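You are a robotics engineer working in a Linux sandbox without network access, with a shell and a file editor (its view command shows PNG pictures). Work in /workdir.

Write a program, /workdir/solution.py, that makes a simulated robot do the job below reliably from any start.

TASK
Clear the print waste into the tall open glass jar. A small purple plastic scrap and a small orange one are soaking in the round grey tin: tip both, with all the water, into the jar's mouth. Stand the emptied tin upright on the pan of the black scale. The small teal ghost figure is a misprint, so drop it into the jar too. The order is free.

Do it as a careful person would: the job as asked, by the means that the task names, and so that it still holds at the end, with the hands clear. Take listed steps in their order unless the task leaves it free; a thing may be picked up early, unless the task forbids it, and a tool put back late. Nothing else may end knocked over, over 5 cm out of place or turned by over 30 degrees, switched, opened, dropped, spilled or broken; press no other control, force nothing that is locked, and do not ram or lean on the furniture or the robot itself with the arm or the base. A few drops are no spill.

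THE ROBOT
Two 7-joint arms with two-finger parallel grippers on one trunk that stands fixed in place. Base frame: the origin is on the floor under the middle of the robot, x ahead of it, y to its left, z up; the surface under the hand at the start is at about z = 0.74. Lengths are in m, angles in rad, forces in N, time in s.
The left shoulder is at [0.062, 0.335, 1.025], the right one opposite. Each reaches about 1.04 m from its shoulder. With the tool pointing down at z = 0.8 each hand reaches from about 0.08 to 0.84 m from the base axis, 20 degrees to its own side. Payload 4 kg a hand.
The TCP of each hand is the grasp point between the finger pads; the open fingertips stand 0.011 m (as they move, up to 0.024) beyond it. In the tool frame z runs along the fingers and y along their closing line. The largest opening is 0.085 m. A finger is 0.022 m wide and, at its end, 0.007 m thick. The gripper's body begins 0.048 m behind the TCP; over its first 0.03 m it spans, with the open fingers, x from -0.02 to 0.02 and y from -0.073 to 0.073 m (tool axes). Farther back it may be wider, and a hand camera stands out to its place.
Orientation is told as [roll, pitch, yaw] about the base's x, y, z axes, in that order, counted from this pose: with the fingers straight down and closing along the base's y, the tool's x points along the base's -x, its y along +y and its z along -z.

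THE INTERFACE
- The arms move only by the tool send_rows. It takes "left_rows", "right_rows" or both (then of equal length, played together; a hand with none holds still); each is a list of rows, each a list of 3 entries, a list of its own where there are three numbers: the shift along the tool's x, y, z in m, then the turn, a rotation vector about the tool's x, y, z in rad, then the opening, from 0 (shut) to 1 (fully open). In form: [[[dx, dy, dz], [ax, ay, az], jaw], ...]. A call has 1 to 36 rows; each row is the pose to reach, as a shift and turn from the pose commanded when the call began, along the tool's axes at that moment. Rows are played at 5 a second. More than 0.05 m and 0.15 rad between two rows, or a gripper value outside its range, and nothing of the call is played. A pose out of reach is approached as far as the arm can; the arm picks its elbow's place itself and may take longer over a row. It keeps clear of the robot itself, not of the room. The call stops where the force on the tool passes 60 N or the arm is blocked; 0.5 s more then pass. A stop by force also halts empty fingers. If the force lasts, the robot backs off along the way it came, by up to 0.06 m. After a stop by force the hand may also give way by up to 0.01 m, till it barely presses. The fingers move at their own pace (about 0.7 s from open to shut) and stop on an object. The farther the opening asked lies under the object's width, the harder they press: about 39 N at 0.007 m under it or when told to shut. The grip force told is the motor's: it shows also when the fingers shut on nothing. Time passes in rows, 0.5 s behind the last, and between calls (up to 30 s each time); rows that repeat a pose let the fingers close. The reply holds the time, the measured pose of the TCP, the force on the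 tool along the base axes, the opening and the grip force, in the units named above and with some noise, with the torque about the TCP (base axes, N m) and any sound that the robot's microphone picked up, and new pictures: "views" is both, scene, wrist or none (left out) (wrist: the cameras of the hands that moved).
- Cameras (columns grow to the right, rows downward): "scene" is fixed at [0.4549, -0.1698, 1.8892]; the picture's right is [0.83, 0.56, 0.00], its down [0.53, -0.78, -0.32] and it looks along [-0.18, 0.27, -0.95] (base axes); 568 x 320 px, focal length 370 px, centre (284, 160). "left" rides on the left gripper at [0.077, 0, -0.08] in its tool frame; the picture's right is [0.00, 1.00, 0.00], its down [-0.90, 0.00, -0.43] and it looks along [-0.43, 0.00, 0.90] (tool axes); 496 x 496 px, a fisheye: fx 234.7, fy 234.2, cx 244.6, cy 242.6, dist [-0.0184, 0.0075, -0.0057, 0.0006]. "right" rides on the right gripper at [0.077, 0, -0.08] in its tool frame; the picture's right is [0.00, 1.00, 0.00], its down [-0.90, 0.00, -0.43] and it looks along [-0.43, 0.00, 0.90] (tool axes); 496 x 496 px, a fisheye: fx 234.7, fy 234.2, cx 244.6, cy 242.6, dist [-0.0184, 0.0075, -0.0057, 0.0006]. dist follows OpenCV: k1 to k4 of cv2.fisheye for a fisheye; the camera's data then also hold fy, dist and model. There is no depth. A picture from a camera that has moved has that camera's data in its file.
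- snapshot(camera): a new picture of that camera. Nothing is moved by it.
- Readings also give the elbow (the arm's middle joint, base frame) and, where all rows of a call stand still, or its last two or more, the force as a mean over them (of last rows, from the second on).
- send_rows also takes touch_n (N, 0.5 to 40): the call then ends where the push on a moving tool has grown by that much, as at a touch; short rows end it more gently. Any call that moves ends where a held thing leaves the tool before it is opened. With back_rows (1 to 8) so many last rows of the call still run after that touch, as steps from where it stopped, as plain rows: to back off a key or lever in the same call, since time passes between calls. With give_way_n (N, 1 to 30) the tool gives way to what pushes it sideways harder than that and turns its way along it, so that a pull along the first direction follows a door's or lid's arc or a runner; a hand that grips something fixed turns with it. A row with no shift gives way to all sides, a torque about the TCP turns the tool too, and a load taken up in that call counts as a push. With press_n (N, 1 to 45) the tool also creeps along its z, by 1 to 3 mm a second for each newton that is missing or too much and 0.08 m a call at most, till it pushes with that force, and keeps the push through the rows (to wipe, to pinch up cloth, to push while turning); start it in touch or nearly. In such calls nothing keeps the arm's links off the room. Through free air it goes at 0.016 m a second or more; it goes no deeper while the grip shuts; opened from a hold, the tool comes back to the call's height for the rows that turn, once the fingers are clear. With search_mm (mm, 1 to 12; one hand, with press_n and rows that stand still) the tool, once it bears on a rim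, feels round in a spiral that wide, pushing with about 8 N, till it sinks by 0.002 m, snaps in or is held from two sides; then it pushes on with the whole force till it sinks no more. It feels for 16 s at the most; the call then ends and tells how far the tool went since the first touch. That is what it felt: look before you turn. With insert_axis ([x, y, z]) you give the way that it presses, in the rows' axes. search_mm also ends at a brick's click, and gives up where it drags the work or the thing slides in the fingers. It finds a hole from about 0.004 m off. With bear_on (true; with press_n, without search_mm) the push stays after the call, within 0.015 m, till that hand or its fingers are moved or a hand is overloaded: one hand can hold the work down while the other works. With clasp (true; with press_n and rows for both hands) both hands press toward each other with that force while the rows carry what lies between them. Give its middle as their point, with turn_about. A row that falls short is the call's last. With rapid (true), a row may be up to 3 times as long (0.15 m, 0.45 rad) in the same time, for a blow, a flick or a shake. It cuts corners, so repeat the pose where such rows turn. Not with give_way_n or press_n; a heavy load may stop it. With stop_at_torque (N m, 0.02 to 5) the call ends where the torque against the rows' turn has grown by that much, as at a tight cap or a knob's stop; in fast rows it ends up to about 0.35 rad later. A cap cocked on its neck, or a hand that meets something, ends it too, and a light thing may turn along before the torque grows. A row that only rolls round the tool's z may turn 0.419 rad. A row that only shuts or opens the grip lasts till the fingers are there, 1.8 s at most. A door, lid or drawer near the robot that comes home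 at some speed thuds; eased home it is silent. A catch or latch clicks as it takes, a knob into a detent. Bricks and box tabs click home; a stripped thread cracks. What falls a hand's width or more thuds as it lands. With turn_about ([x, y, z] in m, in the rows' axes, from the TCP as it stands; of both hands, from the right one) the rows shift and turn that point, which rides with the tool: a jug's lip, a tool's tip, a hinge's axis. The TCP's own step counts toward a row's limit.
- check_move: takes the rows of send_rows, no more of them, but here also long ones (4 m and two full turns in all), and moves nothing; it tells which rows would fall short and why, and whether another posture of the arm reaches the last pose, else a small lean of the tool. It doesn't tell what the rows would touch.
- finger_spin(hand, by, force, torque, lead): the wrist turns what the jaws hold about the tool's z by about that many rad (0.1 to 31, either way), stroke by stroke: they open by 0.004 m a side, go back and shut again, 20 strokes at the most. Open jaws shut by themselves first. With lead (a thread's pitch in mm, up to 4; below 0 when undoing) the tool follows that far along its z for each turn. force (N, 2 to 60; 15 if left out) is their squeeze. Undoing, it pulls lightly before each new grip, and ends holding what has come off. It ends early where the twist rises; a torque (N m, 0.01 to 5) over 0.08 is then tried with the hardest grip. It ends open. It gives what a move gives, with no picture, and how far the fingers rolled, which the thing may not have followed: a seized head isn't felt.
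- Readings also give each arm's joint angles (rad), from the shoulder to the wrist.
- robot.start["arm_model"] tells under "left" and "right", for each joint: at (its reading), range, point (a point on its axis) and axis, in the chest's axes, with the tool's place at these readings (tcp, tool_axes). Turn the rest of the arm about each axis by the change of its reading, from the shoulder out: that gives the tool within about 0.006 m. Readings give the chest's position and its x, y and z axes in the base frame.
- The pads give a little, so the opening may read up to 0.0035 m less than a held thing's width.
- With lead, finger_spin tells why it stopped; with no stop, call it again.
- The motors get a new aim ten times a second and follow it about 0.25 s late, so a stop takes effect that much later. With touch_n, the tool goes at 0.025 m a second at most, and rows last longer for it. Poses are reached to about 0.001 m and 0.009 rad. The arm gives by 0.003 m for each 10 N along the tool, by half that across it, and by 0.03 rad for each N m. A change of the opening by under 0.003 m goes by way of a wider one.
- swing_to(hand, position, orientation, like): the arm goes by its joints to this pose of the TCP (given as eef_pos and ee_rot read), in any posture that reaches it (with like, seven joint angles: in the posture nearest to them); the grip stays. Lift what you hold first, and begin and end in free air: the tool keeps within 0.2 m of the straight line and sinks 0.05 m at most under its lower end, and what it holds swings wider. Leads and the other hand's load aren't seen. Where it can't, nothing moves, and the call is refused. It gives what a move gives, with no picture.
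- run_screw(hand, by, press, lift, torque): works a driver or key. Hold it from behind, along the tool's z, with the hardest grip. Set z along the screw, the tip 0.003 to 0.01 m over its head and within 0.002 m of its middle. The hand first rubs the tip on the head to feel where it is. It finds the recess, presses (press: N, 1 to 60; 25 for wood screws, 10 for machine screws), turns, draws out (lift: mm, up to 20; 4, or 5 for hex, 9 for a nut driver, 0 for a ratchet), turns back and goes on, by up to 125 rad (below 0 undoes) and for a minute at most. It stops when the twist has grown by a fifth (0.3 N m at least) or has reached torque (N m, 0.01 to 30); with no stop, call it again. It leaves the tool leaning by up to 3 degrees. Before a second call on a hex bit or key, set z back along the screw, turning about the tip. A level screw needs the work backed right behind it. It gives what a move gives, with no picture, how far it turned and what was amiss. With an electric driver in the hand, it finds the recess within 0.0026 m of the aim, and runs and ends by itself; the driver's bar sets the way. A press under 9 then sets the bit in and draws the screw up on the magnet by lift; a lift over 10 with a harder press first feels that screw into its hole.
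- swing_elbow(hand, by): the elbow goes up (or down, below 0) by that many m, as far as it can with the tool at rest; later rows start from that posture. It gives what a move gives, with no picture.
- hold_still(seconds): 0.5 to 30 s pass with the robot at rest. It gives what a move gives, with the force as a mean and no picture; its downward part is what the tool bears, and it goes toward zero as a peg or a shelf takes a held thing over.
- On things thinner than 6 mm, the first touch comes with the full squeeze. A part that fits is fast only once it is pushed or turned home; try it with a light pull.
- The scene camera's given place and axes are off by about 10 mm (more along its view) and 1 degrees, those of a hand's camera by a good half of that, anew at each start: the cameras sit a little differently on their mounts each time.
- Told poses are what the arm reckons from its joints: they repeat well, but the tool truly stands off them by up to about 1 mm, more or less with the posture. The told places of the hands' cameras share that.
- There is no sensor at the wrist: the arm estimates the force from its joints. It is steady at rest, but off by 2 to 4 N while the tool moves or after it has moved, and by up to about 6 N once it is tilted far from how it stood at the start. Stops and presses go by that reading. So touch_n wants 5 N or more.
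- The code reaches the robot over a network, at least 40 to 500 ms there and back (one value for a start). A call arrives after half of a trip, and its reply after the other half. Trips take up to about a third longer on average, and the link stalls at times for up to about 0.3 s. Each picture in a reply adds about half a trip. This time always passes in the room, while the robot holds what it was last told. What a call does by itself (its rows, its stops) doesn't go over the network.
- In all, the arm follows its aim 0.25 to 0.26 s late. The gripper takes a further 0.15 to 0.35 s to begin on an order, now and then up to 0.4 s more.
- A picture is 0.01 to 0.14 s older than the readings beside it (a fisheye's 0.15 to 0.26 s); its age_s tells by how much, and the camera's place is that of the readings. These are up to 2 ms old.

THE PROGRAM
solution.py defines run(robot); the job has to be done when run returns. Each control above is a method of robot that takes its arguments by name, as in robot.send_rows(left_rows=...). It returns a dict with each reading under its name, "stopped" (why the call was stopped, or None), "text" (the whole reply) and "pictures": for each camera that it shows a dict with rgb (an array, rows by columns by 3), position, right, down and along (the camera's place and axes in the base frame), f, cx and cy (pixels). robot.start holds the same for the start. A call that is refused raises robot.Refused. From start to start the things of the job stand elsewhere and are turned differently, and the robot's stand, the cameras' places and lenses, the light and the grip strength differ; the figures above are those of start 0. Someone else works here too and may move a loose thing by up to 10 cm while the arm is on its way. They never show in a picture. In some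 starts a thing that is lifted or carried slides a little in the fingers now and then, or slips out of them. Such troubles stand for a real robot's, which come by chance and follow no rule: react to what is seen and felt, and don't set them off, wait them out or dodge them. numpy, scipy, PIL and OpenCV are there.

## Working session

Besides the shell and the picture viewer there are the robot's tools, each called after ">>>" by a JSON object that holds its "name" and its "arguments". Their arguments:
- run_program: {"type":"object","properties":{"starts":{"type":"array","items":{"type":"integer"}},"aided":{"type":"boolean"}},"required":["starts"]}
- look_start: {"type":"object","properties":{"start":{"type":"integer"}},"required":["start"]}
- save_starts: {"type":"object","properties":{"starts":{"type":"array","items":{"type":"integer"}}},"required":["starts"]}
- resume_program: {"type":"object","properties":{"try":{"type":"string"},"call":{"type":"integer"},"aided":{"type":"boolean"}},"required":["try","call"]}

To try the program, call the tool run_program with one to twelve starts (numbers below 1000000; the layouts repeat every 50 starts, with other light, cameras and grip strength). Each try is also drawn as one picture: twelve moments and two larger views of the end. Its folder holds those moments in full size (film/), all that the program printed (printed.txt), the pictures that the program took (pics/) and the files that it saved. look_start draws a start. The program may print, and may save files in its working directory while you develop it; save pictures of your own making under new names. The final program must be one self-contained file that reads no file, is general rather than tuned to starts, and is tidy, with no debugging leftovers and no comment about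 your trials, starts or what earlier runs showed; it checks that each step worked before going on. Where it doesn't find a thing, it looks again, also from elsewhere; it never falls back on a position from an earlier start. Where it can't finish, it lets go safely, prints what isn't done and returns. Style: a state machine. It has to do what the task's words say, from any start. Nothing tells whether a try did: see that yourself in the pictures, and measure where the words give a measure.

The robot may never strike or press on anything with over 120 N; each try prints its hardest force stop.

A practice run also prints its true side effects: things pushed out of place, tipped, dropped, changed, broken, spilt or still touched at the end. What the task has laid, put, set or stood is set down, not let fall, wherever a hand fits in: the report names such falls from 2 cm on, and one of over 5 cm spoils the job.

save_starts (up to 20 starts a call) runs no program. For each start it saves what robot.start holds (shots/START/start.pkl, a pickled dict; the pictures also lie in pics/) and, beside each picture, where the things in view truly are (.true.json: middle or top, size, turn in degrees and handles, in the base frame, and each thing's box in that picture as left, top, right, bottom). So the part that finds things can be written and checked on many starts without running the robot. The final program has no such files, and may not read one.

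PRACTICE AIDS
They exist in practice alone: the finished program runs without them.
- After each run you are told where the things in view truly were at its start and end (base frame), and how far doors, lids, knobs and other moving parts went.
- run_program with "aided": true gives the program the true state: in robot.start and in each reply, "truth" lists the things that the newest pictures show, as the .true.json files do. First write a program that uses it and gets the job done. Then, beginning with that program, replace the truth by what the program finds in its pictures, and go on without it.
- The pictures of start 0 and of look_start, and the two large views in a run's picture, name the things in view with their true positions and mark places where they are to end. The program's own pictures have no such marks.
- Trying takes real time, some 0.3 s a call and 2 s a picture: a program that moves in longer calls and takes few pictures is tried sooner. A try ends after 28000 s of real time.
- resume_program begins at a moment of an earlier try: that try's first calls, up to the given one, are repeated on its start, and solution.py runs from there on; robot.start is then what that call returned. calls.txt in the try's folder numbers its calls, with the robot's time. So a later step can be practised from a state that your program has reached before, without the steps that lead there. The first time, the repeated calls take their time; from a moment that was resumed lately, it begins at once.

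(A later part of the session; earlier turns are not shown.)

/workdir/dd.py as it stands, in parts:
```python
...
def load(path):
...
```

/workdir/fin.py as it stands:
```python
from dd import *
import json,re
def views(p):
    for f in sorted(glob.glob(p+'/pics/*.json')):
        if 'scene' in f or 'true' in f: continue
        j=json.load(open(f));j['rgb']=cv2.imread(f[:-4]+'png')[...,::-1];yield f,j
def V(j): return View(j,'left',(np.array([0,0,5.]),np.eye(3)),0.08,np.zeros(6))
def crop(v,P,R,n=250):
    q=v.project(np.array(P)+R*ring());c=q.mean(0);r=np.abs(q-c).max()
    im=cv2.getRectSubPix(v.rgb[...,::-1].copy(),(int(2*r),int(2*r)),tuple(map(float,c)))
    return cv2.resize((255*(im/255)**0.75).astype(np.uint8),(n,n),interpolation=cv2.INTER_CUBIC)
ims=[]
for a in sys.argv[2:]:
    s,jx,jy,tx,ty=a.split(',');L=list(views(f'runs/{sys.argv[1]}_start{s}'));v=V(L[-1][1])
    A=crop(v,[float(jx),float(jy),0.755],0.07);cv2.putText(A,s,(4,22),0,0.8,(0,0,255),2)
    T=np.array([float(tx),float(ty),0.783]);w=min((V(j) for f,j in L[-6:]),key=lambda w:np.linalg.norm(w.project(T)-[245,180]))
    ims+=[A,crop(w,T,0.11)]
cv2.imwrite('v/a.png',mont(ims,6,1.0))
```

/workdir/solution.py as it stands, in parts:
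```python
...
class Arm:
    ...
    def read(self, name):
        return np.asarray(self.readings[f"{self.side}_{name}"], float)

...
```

>>> {"name": "run_program", "arguments": {"starts": [44,45,46,47,48,49]}}

```text
start 44: the program ran to its end; ended at 201 s after 84 calls; force stops 0; side effects: none; picture: runs/032_start44/film.png
truly, at the start (base frame, m): broken-off print support middle [0.43, -0.1, 0.759], turned -90.0 degrees; glass storage jar middle [0.489, 0.015, 0.822], turned -105.0 degrees; scrap tin middle [0.43, -0.1, 0.765], turned -90.0 degrees; postal scale pan top [0.718, 0.15, 0.758], turned -90.0 degrees; small ghost figurine middle [0.422, -0.446, 0.769], turned -156.0 degrees
truly, at the end (base frame, m): broken-off print support middle [0.462, 0.009, 0.75], turned -34.0 degrees; glass storage jar middle [0.489, 0.015, 0.822], turned -105.0 degrees; scrap tin middle [0.72, 0.16, 0.783], turned -170.0 degrees; postal scale pan top [0.718, 0.15, 0.758], turned -90.0 degrees; small ghost figurine middle [0.495, 0.017, 0.762], turned -157.0 degrees; heart box lid middle [0.37, 0.781, 0.786], turned -90.0 degrees; heart box middle [0.37, 0.781, 0.761], turned -90.0 degrees; tuck of the large white mailer box middle [0.578, 0.651, 0.806], turned to 86.0 degrees (shut 0.0, open 90.0); lid of the large white mailer box middle [0.622, 0.61, 0.817], turned to 192.4 degrees (shut 0.0, open 205.0); right dust flap of the large white mailer box middle [0.637, 0.473, 0.844], turned to 125.0 degrees (shut 0.0, open 200.0)
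truly, parts that move: power key of the postal scale slides from 0 (shut) to 2 (open) mm: -0 at the start, -0 to -0 on the way, -0 at the end; right dust flap of the brown mailer box turns from 0 (shut) to 200 (open) degrees: 96 at the start, 96 to 96 on the way, 96 at the end; right dust flap of the large white mailer box turns from 0 (shut) to 200 (open) degrees: 125 at the start, 125 to 125 on the way, 125 at the end; tuck of the brown mailer box turns from 0 (shut) to 90 (open) degrees: 78 at the start, 78 to 78 on the way, 78 at the end; lid of the brown mailer box turns from 0 (shut) to 205 (open) degrees: 104 at the start, 104 to 104 on the way, 104 at the end; postal scale tare button slides from 0 (shut) to 2 (open) mm: -0 at the start, -0 to -0 on the way, -0 at the end; tuck of the large white mailer box turns from 0 (shut) to 90 (open) degrees: 86 at the start, 86 to 86 on the way, 86 at the end; lid of the large white mailer box turns from 0 (shut) to 205 (open) degrees: 192.4 at the start, 192.4 to 192.4 on the way, 192.4 at the end
Done.

start 45: the program ran to its end; ended at 196 s after 81 calls; force stops 0; side effects: none; picture: runs/032_start45/film.png
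truly, at the start (base frame, m): broken-off print support middle [0.43, 0.0, 0.759], turned -90.0 degrees; glass storage jar middle [0.42, 0.14, 0.822], turned 164.0 degrees; scrap tin middle [0.43, 0.0, 0.765], turned -90.0 degrees; postal scale pan top [0.718, 0.25, 0.758], turned -90.0 degrees; small ghost figurine middle [0.518, -0.139, 0.769], turned -174.0 degrees
truly, at the end (base frame, m): glass storage jar middle [0.42, 0.14, 0.822], turned 164.0 degrees; scrap tin middle [0.718, 0.251, 0.783], turned -160.0 degrees; postal scale pan top [0.718, 0.25, 0.758], turned -90.0 degrees; small ghost figurine middle [0.405, 0.142, 0.761], turned -78.0 degrees; right dust flap of the large white mailer box middle [0.637, 0.573, 0.844], turned to 125.0 degrees (shut 0.0, open 200.0); lid middle [0.44, 0.37, 0.753], turned -90.0 degrees
truly, parts that move: right dust flap of the brown mailer box turns from 0 (shut) to 200 (open) degrees: 96 at the start, 96 to 96 on the way, 96 at the end; postal scale tare button slides from 0 (shut) to 2 (open) mm: -0 at the start, -0 to -0 on the way, -0 at the end; power key of the postal scale slides from 0 (shut) to 2 (open) mm: -0 at the start, -0 to -0 on the way, -0 at the end; right dust flap of the large white mailer box turns from 0 (shut) to 200 (open) degrees: 125 at the start, 125 to 125 on the way, 125 at the end; print key of the label printer slides from 0 (shut) to 2 (open) mm: -0 at the start, -0 to -0 on the way, -0 at the end; key of the turntable slides from 0 (shut) to 2 (open) mm: -0 at the start, -0 to -0 on the way, -0 at the end; power key of the label printer slides from 0 (shut) to 2 (open) mm: -0 at the start, -0 to -0 on the way, -0 at the end; tuck of the brown mailer box turns from 0 (shut)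 to 90 (open) degrees: 78 at the start, 78 to 78 on the way, 78 at the end
Done.

start 46: the program ran to its end; ended at 179 s after 79 calls; force stops 0; side effects: none; picture: runs/032_start46/film.png
truly, at the start (base frame, m): broken-off print support middle [0.48, -0.1, 0.759], turned -90.0 degrees; glass storage jar middle [0.454, 0.11, 0.822], turned 136.0 degrees; scrap tin middle [0.48, -0.1, 0.765], turned -90.0 degrees; postal scale pan top [0.768, 0.15, 0.758], turned -90.0 degrees; small ghost figurine middle [0.585, -0.36, 0.769], turned -13.0 degrees
truly, at the end (base frame, m): glass storage jar middle [0.454, 0.11, 0.822], turned 136.0 degrees; scrap tin middle [0.767, 0.152, 0.783], turned -41.0 degrees; postal scale pan top [0.768, 0.15, 0.758], turned -90.0 degrees; small ghost figurine middle [0.449, 0.111, 0.761], turned 70.0 degrees; heart box lid middle [0.421, 0.781, 0.786], turned -90.0 degrees; heart box middle [0.421, 0.781, 0.761], turned -90.0 degrees
truly, parts that move: right dust flap of the brown mailer box turns from 0 (shut) to 200 (open) degrees: 96 at the start, 96 to 96 on the way, 96 at the end; right dust flap of the large white mailer box turns from 0 (shut) to 200 (open) degrees: 125 at the start, 125 to 125 on the way, 125 at the end; tuck of the brown mailer box turns from 0 (shut) to 90 (open) degrees: 78 at the start, 78 to 78 on the way, 78 at the end; lid of the brown mailer box turns from 0 (shut) to 205 (open) degrees: 104 at the start, 104 to 104 on the way, 104 at the end; power key of the postal scale slides from 0 (shut) to 2 (open) mm: -0 at the start, -0 to -0 on the way, -0 at the end; postal scale tare button slides from 0 (shut) to 2 (open) mm: -0 at the start, -0 to -0 on the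 way, -0 at the end; print key of the label printer slides from 0 (shut) to 2 (open) mm: -0 at the start, -0 to -0 on the way, -0 at the end; key of the turntable slides from 0 (shut) to 2 (open) mm: -0 at the start, -0 to -0 on the way, -0 at the end
Done.

start 47: the program ran to its end; ended at 207 s after 79 calls; force stops 0; side effects: none; picture: runs/032_start47/film.png
truly, at the start (base frame, m): broken-off print support middle [0.43, -0.05, 0.759], turned -90.0 degrees; glass storage jar middle [0.358, 0.067, 0.822], turned 75.0 degrees; scrap tin middle [0.43, -0.05, 0.765], turned -90.0 degrees; postal scale pan top [0.718, 0.2, 0.758], turned -90.0 degrees; small ghost figurine middle [0.368, -0.38, 0.769], turned -54.0 degrees
truly, at the end (base frame, m): broken-off print support middle [0.337, 0.098, 0.75], turned 34.0 degrees; glass storage jar middle [0.358, 0.067, 0.822], turned 75.0 degrees; scrap tin middle [0.717, 0.203, 0.783], turned 147.0 degrees; postal scale pan top [0.718, 0.2, 0.758], turned -90.0 degrees; small ghost figurine middle [0.36, 0.079, 0.761], turned -32.0 degrees; heart box lid middle [0.37, 0.831, 0.786], turned -90.0 degrees; tuck of the large white mailer box middle [0.578, 0.701, 0.806], turned to 86.0 degrees (shut 0.0, open 90.0); right dust flap of the large white mailer box middle [0.637, 0.523, 0.844], turned to 125.0 degrees (shut 0.0, open 200.0)
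truly, parts that move: right dust flap of the brown mailer box turns from 0 (shut) to 200 (open) degrees: 96 at the start, 96 to 96 on the way, 96 at the end; tuck of the brown mailer box turns from 0 (shut) to 90 (open) degrees: 78 at the start, 78 to 78 on the way, 78 at the end; postal scale tare button slides from 0 (shut) to 2 (open) mm: -0 at the start, -0 to -0 on the way, -0 at the end; lid of the brown mailer box turns from 0 (shut) to 205 (open) degrees: 104 at the start, 104 to 104 on the way, 104 at the end; right dust flap of the large white mailer box turns from 0 (shut) to 200 (open) degrees: 125 at the start, 125 to 125 on the way, 125 at the end; power key of the postal scale slides from 0 (shut) to 2 (open) mm: -0 at the start, -0 to -0 on the way, -0 at the end; tuck of the large white mailer box turns from 0 (shut) to 90 (open) degrees: 86 at the start, 86 to 86 on the way, 86 at the end; print key of the label printer slides from 0 (shut) to 2 (open) mm: -0 at the start, -0 to -0 on the way, -0 at the end
Done.

start 48: the program ran to its end; ended at 198 s after 91 calls; force stops 0; side effects: none; picture: runs/032_start48/film.png
truly, at the start (base frame, m): broken-off print support middle [0.43, 0.0, 0.759], turned -90.0 degrees; glass storage jar middle [0.393, 0.221, 0.822], turned -133.0 degrees; scrap tin middle [0.43, 0.0, 0.765], turned -90.0 degrees; postal scale pan top [0.718, 0.25, 0.758], turned -90.0 degrees; small ghost figurine middle [0.336, 0.064, 0.769], turned -92.0 degrees; lid middle [0.44, 0.37, 0.753], turned -90.0 degrees
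truly, at the end (base frame, m): glass storage jar middle [0.393, 0.221, 0.822], turned -133.0 degrees; scrap tin middle [0.716, 0.245, 0.783], turned 104.0 degrees; postal scale pan top [0.718, 0.25, 0.758], turned -90.0 degrees; small ghost figurine middle [0.389, 0.222, 0.761], turned 176.0 degrees; right dust flap of the large white mailer box middle [0.637, 0.573, 0.844], turned to 125.0 degrees (shut 0.0, open 200.0); lid middle [0.44, 0.37, 0.753], turned -90.0 degrees
truly, parts that move: right dust flap of the brown mailer box turns from 0 (shut) to 200 (open) degrees: 96 at the start, 96 to 96 on the way, 96 at the end; postal scale tare button slides from 0 (shut) to 2 (open) mm: -0 at the start, -0 to -0 on the way, -0 at the end; power key of the postal scale slides from 0 (shut) to 2 (open) mm: -0 at the start, -0 to -0 on the way, -0 at the end; right dust flap of the large white mailer box turns from 0 (shut) to 200 (open) degrees: 125 at the start, 125 to 125 on the way, 125 at the end; print key of the label printer slides from 0 (shut) to 2 (open) mm: -0 at the start, -0 to -0 on the way, -0 at the end; key of the turntable slides from 0 (shut) to 2 (open) mm: -0 at the start, -0 to -0 on the way, -0 at the end; power key of the label printer slides from 0 (shut) to 2 (open) mm: -0 at the start, -0 to -0 on the way, -0 at the end; tuck of the brown mailer box turns from 0 (shut) to 90 (open) degrees: 78 at the start, 78 to 78 on the way, 78 at the end
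Done.

start 49: the program ran to its end; ended at 214 s after 81 calls; force stops 0; side effects: none; picture: runs/032_start49/film.png
truly, at the start (base frame, m): broken-off print support middle [0.43, -0.05, 0.759], turned -90.0 degrees; glass storage jar middle [0.473, 0.136, 0.822], turned 148.0 degrees; scrap tin middle [0.43, -0.05, 0.765], turned -90.0 degrees; postal scale pan top [0.718, 0.2, 0.758], turned -90.0 degrees; small ghost figurine middle [0.349, -0.226, 0.769], turned -136.0 degrees
truly, at the end (base frame, m): glass storage jar middle [0.473, 0.136, 0.822], turned 148.0 degrees; scrap tin middle [0.717, 0.2, 0.783], turned -170.0 degrees; postal scale pan top [0.718, 0.2, 0.758], turned -90.0 degrees; small ghost figurine middle [0.495, 0.138, 0.779], turned -64.0 degrees; heart box lid middle [0.371, 0.831, 0.786], turned -90.0 degrees; tuck of the large white mailer box middle [0.578, 0.7, 0.806], turned to 86.0 degrees (shut 0.0, open 90.0); right dust flap of the large white mailer box middle [0.637, 0.523, 0.844], turned to 125.0 degrees (shut 0.0, open 200.0); heart box middle [0.371, 0.831, 0.761], turned -90.0 degrees; lid of the large white mailer box middle [0.623, 0.66, 0.817], turned to 192.4 degrees (shut 0.0, open 205.0)
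truly, parts that move: right dust flap of the brown mailer box turns from 0 (shut) to 200 (open) degrees: 96 at the start, 96 to 96 on the way, 96 at the end; tuck of the brown mailer box turns from 0 (shut) to 90 (open) degrees: 78 at the start, 78 to 78 on the way, 78 at the end; postal scale tare button slides from 0 (shut) to 2 (open) mm: -0 at the start, -0 to -0 on the way, -0 at the end; power key of the postal scale slides from 0 (shut) to 2 (open) mm: -0 at the start, -0 to -0 on the way, -0 at the end; lid of the brown mailer box turns from 0 (shut) to 205 (open) degrees: 104 at the start, 104 to 104 on the way, 104 at the end; right dust flap of the large white mailer box turns from 0 (shut) to 200 (open) degrees: 125 at the start, 125 to 125 on the way, 125 at the end; tuck of the large white mailer box turns from 0 (shut) to 90 (open) degrees: 86 at the start, 86 to 86 on the way, 86 at the end; lid of the large white mailer box turns from 0 (shut) to 205 (open) degrees: 192.4 at the start, 192.4 to 192.4 on the way, 192.4 at the end
Done.
```

>>> {"name": "run_program", "arguments": {"starts": [4105,52318,90727,311438,864210]}}

```text
start 4105: the program ran to its end; ended at 178 s after 79 calls; force stops 0; side effects: none; picture: runs/033_start4105/film.png
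truly, at the start (base frame, m): broken-off print support middle [0.38, -0.05, 0.759], turned -90.0 degrees; glass storage jar middle [0.427, 0.13, 0.822], turned 134.0 degrees; scrap tin middle [0.38, -0.05, 0.765], turned -90.0 degrees; postal scale pan top [0.668, 0.2, 0.758], turned -90.0 degrees; small ghost figurine middle [0.476, -0.325, 0.769], turned 41.0 degrees; rose charm middle [0.535, -0.095, 0.741], turned -50.0 degrees
truly, at the end (base frame, m): broken-off print support middle [0.44, 0.1, 0.75], turned -57.0 degrees; glass storage jar middle [0.427, 0.13, 0.822], turned 134.0 degrees; scrap tin middle [0.666, 0.2, 0.783], turned -43.0 degrees; postal scale pan top [0.668, 0.2, 0.758], turned -90.0 degrees; small ghost figurine middle [0.422, 0.144, 0.761], turned -121.0 degrees; right dust flap of the large white mailer box middle [0.587, 0.523, 0.844], turned to 125.0 degrees (shut 0.0, open 200.0); tuck of the large white mailer box middle [0.528, 0.7, 0.806], turned to 86.0 degrees (shut 0.0, open 90.0); lid of the large white mailer box middle [0.573, 0.66, 0.817], turned to 192.4 degrees (shut 0.0, open 205.0); heart box lid middle [0.321, 0.831, 0.786], turned -90.0 degrees; heart box middle [0.321, 0.831, 0.761], turned -90.0 degrees
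truly, parts that move: postal scale tare button slides from 0 (shut) to 2 (open) mm: -0 at the start, -0 to -0 on the way, -0 at the end; power key of the postal scale slides from 0 (shut) to 2 (open) mm: -0 at the start, -0 to -0 on the way, -0 at the end; right dust flap of the brown mailer box turns from 0 (shut) to 200 (open) degrees: 96 at the start, 96 to 96 on the way, 96 at the end; tuck of the brown mailer box turns from 0 (shut) to 90 (open) degrees: 78 at the start, 78 to 78 on the way, 78 at the end; lid of the brown mailer box turns from 0 (shut) to 205 (open) degrees: 104 at the start, 104 to 104 on the way, 104 at the end; right dust flap of the large white mailer box turns from 0 (shut) to 200 (open) degrees: 125 at the start, 125 to 125 on the way, 125 at the end; tuck of the large white mailer box turns from 0 (shut) to 90 (open) degrees: 86 at the start, 86 to 86 on the way, 86 at the end; lid of the large white mailer box turns from 0 (shut) to 205 (open) degrees: 192.4 at the start, 192.4 to 192.4 on the way, 192.4 at the end
Done.

start 52318: the program ran to its end; ended at 292 s after 143 calls; force stops 0; side effects: none; picture: runs/033_start52318/film.png
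truly, at the start (base frame, m): broken-off print support middle [0.43, -0.05, 0.759], turned -90.0 degrees; glass storage jar middle [0.442, 0.184, 0.822], turned -11.0 degrees; scrap tin middle [0.43, -0.05, 0.765], turned -90.0 degrees; postal scale pan top [0.718, 0.2, 0.758], turned -90.0 degrees; small ghost figurine middle [0.335, -0.09, 0.769], turned -69.0 degrees
truly, at the end (base frame, m): glass storage jar middle [0.442, 0.184, 0.822], turned -11.0 degrees; scrap tin middle [0.716, 0.204, 0.783], turned 2.0 degrees; postal scale pan top [0.718, 0.2, 0.758], turned -90.0 degrees; small ghost figurine middle [0.455, 0.18, 0.761], turned 57.0 degrees; heart box lid middle [0.37, 0.831, 0.786], turned -90.0 degrees; tuck of the large white mailer box middle [0.578, 0.701, 0.806], turned to 86.0 degrees (shut 0.0, open 90.0); right dust flap of the large white mailer box middle [0.637, 0.523, 0.844], turned to 125.0 degrees (shut 0.0, open 200.0); lid of the large white mailer box middle [0.622, 0.66, 0.817], turned to 192.4 degrees (shut 0.0, open 205.0); heart box middle [0.37, 0.831, 0.761], turned -90.0 degrees
truly, parts that move: right dust flap of the brown mailer box turns from 0 (shut) to 200 (open) degrees: 96 at the start, 96 to 96 on the way, 96 at the end; tuck of the brown mailer box turns from 0 (shut) to 90 (open) degrees: 78 at the start, 78 to 78 on the way, 78 at the end; postal scale tare button slides from 0 (shut) to 2 (open) mm: -0 at the start, -0 to -0 on the way, -0 at the end; power key of the postal scale slides from 0 (shut) to 2 (open) mm: -0 at the start, -0 to -0 on the way, -0 at the end; lid of the brown mailer box turns from 0 (shut) to 205 (open) degrees: 104 at the start, 104 to 104 on the way, 104 at the end; right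 dust flap of the large white mailer box turns from 0 (shut) to 200 (open) degrees: 125 at the start, 125 to 125 on the way, 125 at the end; tuck of the large white mailer box turns from 0 (shut) to 90 (open) degrees: 86 at the start, 86 to 86 on the way, 86 at the end; print key of the label printer slides from 0 (shut) to 2 (open) mm: -0 at the start, -0 to -0 on the way, -0 at the end
aim_ghost: the held thing slipped out of the fingers
Done.

start 90727: the program ran to its end; ended at 191 s after 80 calls; force stops 0; side effects: none; picture: runs/033_start90727/film.png
truly, at the start (base frame, m): broken-off print support middle [0.38, 0.0, 0.759], turned -90.0 degrees; glass storage jar middle [0.335, 0.177, 0.822], turned -60.0 degrees; scrap tin middle [0.38, 0.0, 0.765], turned -90.0 degrees; postal scale pan top [0.668, 0.25, 0.758], turned -90.0 degrees; small ghost figurine middle [0.313, -0.179, 0.769], turned -72.0 degrees; lid middle [0.39, 0.37, 0.753], turned -90.0 degrees; rose charm middle [0.535, -0.045, 0.741], turned -50.0 degrees
truly, at the end (base frame, m): broken-off print support middle [0.309, 0.199, 0.758], turned -80.0 degrees; glass storage jar middle [0.335, 0.177, 0.822], turned -60.0 degrees; scrap tin middle [0.668, 0.252, 0.783], turned 138.0 degrees; postal scale pan top [0.668, 0.25, 0.758], turned -90.0 degrees; small ghost figurine middle [0.346, 0.174, 0.778], turned -102.0 degrees; right dust flap of the large white mailer box middle [0.587, 0.573, 0.844], turned to 125.0 degrees (shut 0.0, open 200.0); tuck of the large white mailer box middle [0.528, 0.75, 0.806], turned to 86.0 degrees (shut 0.0, open 90.0); lid of the large white mailer box middle [0.573, 0.71, 0.817], turned to 192.4 degrees (shut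 0.0, open 205.0); lid middle [0.39, 0.37, 0.753], turned -90.0 degrees; heart box lid middle [0.321, 0.881, 0.786], turned -90.0 degrees
truly, parts that move: right dust flap of the brown mailer box turns from 0 (shut) to 200 (open) degrees: 96 at the start, 96 to 96 on the way, 96 at the end; postal scale tare button slides from 0 (shut) to 2 (open) mm: -0 at the start, -0 to -0 on the way, -0 at the end; power key of the postal scale slides from 0 (shut) to 2 (open) mm: -0 at the start, -0 to -0 on the way, -0 at the end; tuck of the brown mailer box turns from 0 (shut) to 90 (open) degrees: 78 at the start, 78 to 78 on the way, 78 at the end; right dust flap of the large white mailer box turns from 0 (shut) to 200 (open) degrees: 125 at the start, 125 to 125 on the way, 125 at the end; tuck of the large white mailer box turns from 0 (shut) to 90 (open) degrees: 86 at the start, 86 to 86 on the way, 86 at the end; lid of the large white mailer box turns from 0 (shut) to 205 (open) degrees: 192.4 at the start, 192.4 to 192.4 on the way, 192.4 at the end; print key of the label printer slides from 0 (shut) to 2 (open) mm: -0 at the start, -0 to -0 on the way, -0 at the end
Done.

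start 311438: the program ran to its end; ended at 193 s after 80 calls; force stops 0; side effects: none; picture: runs/033_start311438/film.png
truly, at the start (base frame, m): broken-off print support middle [0.48, -0.05, 0.759], turned -90.0 degrees; glass storage jar middle [0.555, 0.102, 0.822], turned 169.0 degrees; scrap tin middle [0.48, -0.05, 0.765], turned -90.0 degrees; postal scale pan top [0.768, 0.2, 0.758], turned -90.0 degrees; small ghost figurine middle [0.584, -0.339, 0.769], turned 163.0 degrees; lid middle [0.49, 0.32, 0.753], turned -90.0 degrees
truly, at the end (base frame, m): glass storage jar middle [0.555, 0.102, 0.822], turned 169.0 degrees; scrap tin middle [0.765, 0.201, 0.783], turned -113.0 degrees; postal scale pan top [0.768, 0.2, 0.758], turned -90.0 degrees; small ghost figurine middle [0.565, 0.097, 0.779], turned -104.0 degrees; heart box lid middle [0.421, 0.831, 0.786], turned -90.0 degrees
truly, parts that move: power key of the postal scale slides from 0 (shut) to 2 (open) mm: -0 at the start, -0 to -0 on the way, -0 at the end; right dust flap of the brown mailer box turns from 0 (shut) to 200 (open) degrees: 96 at the start, 96 to 96 on the way, 96 at the end; postal scale tare button slides from 0 (shut) to 2 (open) mm: -0 at the start, -0 to -0 on the way, -0 at the end; right dust flap of the large white mailer box turns from 0 (shut) to 200 (open) degrees: 125 at the start, 125 to 125 on the way, 125 at the end; tuck of the brown mailer box turns from 0 (shut) to 90 (open) degrees: 78 at the start, 78 to 78 on the way, 78 at the end; print key of the label printer slides from 0 (shut) to 2 (open) mm: -0 at the start, -0 to -0 on the way, -0 at the end; lid of the brown mailer box turns from 0 (shut) to 205 (open)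 degrees: 104 at the start, 104 to 104 on the way, 104 at the end; key of the turntable slides from 0 (shut) to 2 (open) mm: -0 at the start, -0 to -0 on the way, -0 at the end
Done.

start 864210: the program ran to its end; ended at 208 s after 89 calls; force stops 0; side effects: none; picture: runs/033_start864210/film.png
truly, at the start (base frame, m): broken-off print support middle [0.43, -0.1, 0.759], turned -90.0 degrees; glass storage jar middle [0.407, 0.07, 0.822], turned -12.0 degrees; scrap tin middle [0.43, -0.1, 0.765], turned -90.0 degrees; postal scale pan top [0.718, 0.15, 0.758], turned -90.0 degrees; small ghost figurine middle [0.433, -0.306, 0.769], turned -170.0 degrees
truly, at the end (base frame, m): glass storage jar middle [0.407, 0.07, 0.822], turned -12.0 degrees; scrap tin middle [0.715, 0.15, 0.783], turned 60.0 degrees; postal scale pan top [0.718, 0.15, 0.758], turned -90.0 degrees; small ghost figurine middle [0.4, 0.076, 0.761], turned -14.0 degrees; heart box lid middle [0.371, 0.781, 0.786], turned -90.0 degrees; heart box middle [0.371, 0.781, 0.761], turned -90.0 degrees; tuck of the large white mailer box middle [0.578, 0.65, 0.806], turned to 86.0 degrees (shut 0.0, open 90.0); lid of the large white mailer box middle [0.622, 0.61, 0.817], turned to 192.4 degrees (shut 0.0, open 205.0)
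truly, parts that move: right dust flap of the brown mailer box turns from 0 (shut) to 200 (open) degrees: 96 at the start, 96 to 96 on the way, 96 at the end; right dust flap of the large white mailer box turns from 0 (shut) to 200 (open) degrees: 125 at the start, 125 to 125 on the way, 125 at the end; tuck of the brown mailer box turns from 0 (shut) to 90 (open) degrees: 78 at the start, 78 to 78 on the way, 78 at the end; lid of the brown mailer box turns from 0 (shut) to 205 (open) degrees: 104 at the start, 104 to 104 on the way, 104 at the end; power key of the postal scale slides from 0 (shut) to 2 (open) mm: -0 at the start, -0 to -0 on the way, -0 at the end; postal scale tare button slides from 0 (shut) to 2 (open) mm: -0 at the start, -0 to -0 on the way, -0 at the end; tuck of the large white mailer box turns from 0 (shut) to 90 (open) degrees: 86 at the start, 86 to 86 on the way, 86 at the end; lid of the large white mailer box turns from 0 (shut) to 205 (open) degrees: 192.4 at the start, 192.4 to 192.4 on the way, 192.4 at the end
Done.
```

```bash
cd /workdir && sed -i 's/w=min((V(j) for f,j in L\[-6:\]),key=lambda w:np.linalg.norm(w.project(T)-\[245,180\]))/w=V(min((j for f,j in L[12:]),key=lambda j:apart(j["position"],T)))/' fin.py && sed -i "s#views(f'runs/{sys.argv\[1\]}_start{s}')#views(sorted(glob.glob(f'runs/{sys.argv[1]}_start{s}'))[-1])#" fin.py && python3 fin.py '03[23]' 44,.489,.015,.72,.16 45,.42,.14,.718,.251 46,.454,.11,.767,.152 47,.358,.067,.717,.203 48,.393,.221,.716,.245 49,.473,.136,.717,.2 4105,.427,.13,.666,.2 52318,.442,.184,.716,.204 90727,.335,.177,.668,.252 311438,.555,.102,.765,.201 864210,.407,.07,.715,.15; python3 - <<'E'
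import glob,json
for p in('032_start48','033_start864210'):
    print(p,[(f.split('/')[-1][4],*[round(x,2) for x in json.load(open(f))['position']]) for f in sorted(glob.glob(f'/workdir/runs/{p}/pics/*t.json'))[8:]])
E
md5sum solution.py runs/033_start864210/solution.py
```

```text
032_start48 [('l', 0.43, -0.0, 1.08), ('l', 0.46, 0.04, 0.93), ('l', 0.43, 0.0, 0.88), ('l', 0.43, -0.0, 1.08), ('l', 0.39, 0.21, 1.07), ('l', 0.35, 0.15, 0.96), ('l', 0.35, 0.15, 0.96), ('l', 0.35, 0.15, 0.89), ('l', 0.35, 0.15, 0.89), ('l', 0.61, 0.12, 1.07), ('l', 0.72, 0.25, 1.08), ('l', 0.39, 0.22, 1.07), ('l', 0.34, 0.06, 1.07), ('l', 0.4, 0.11, 0.92), ('l', 0.34, 0.09, 1.07), ('l', 0.34, 0.12, 1.07), ('l', 0.36, 0.01, 0.89), ('l', 0.36, 0.02, 0.83), ('l', 0.45, 0.15, 1.03), ('l', 0.39, 0.22, 1.07)]
033_start864210 [('l', 0.43, -0.1, 1.08), ('l', 0.47, -0.07, 0.93), ('l', 0.43, -0.1, 0.88), ('l', 0.43, -0.1, 1.08), ('l', 0.41, 0.09, 1.07), ('l', 0.42, 0.15, 0.96), ('l', 0.42, 0.15, 0.96), ('l', 0.42, 0.15, 0.89), ('l', 0.42, 0.15, 0.89), ('l', 0.55, 0.12, 1.07), ('l', 0.71, 0.15, 1.07), ('l', 0.41, 0.07, 1.08), ('l', 0.43, -0.31, 1.07), ('l', 0.43, -0.31, 0.93), ('l', 0.39, -0.36, 1.08), ('l', 0.37, -0.38, 1.08), ('l', 0.37, -0.37, 0.93), ('l', 0.37, -0.4, 0.87), ('l', 0.46, 0.13, 1.08), ('l', 0.41, 0.07, 1.07)]
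c15a03277c594e886c5ed34ff5349d8d  solution.py
c15a03277c594e886c5ed34ff5349d8d  runs/033_start864210/solution.py
```

View /workdir/v/a.png

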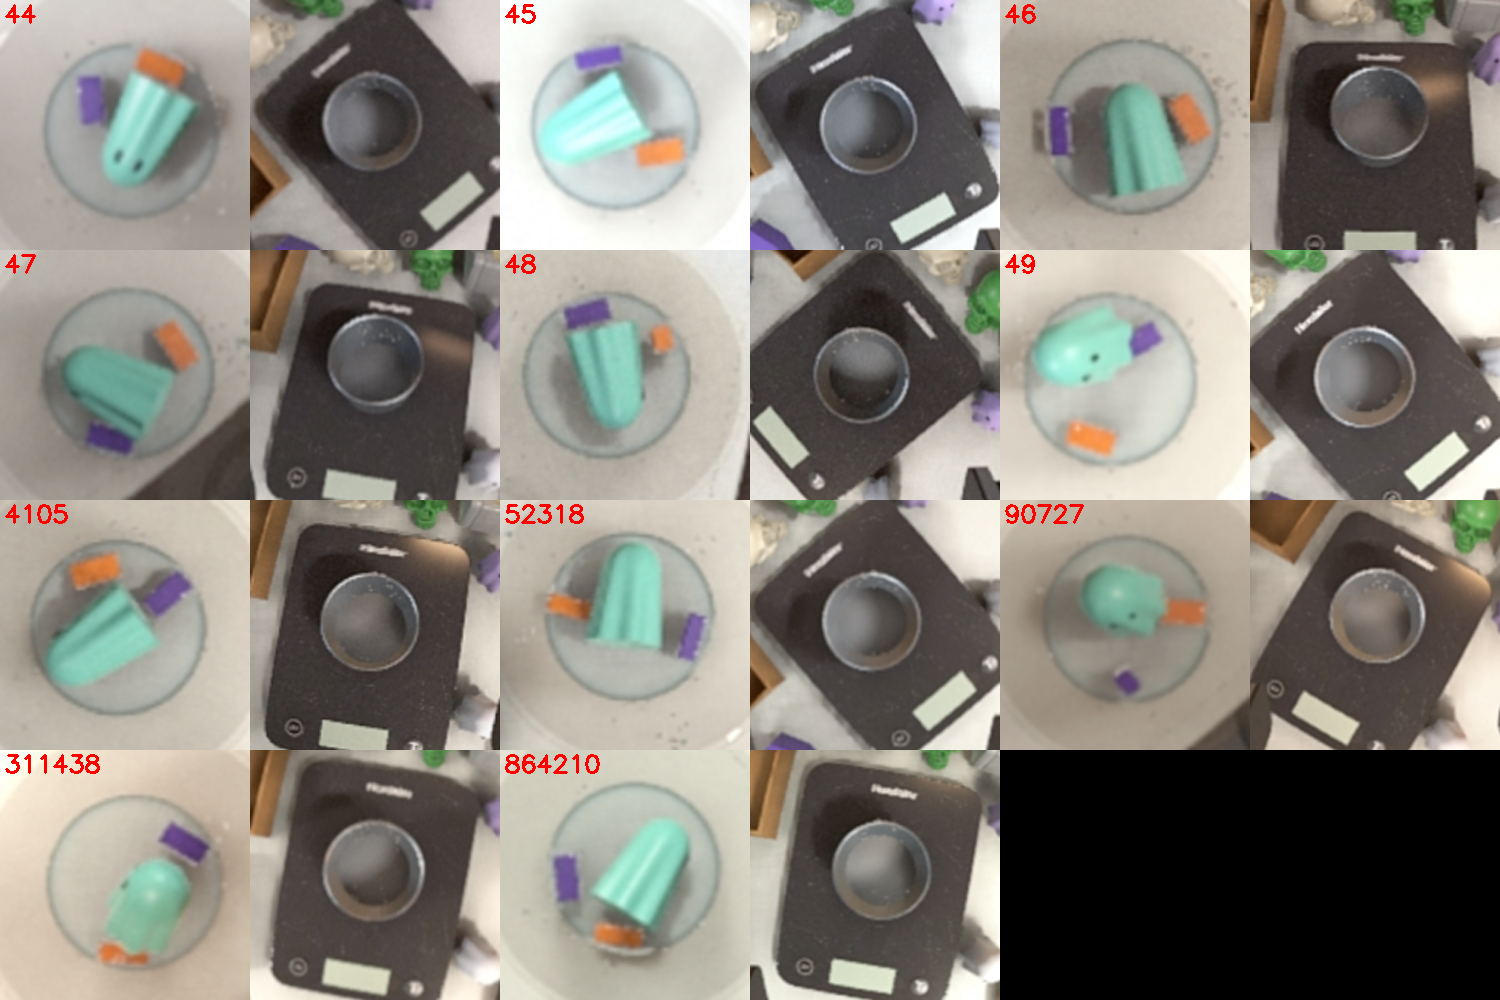

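```bash
cd /workdir && md5sum solution.py && wc -l solution.py && python3 -c "import ast;ast.parse(open('solution.py').read());print('parses')" && grep -nE "open\(|truth|imwrite|imread|pickle|np\.(load|save)" solution.py; echo "grep rc $?"
```

```text
c15a03277c594e886c5ed34ff5349d8d  solution.py
1153 solution.py
parses
grep rc 1
```

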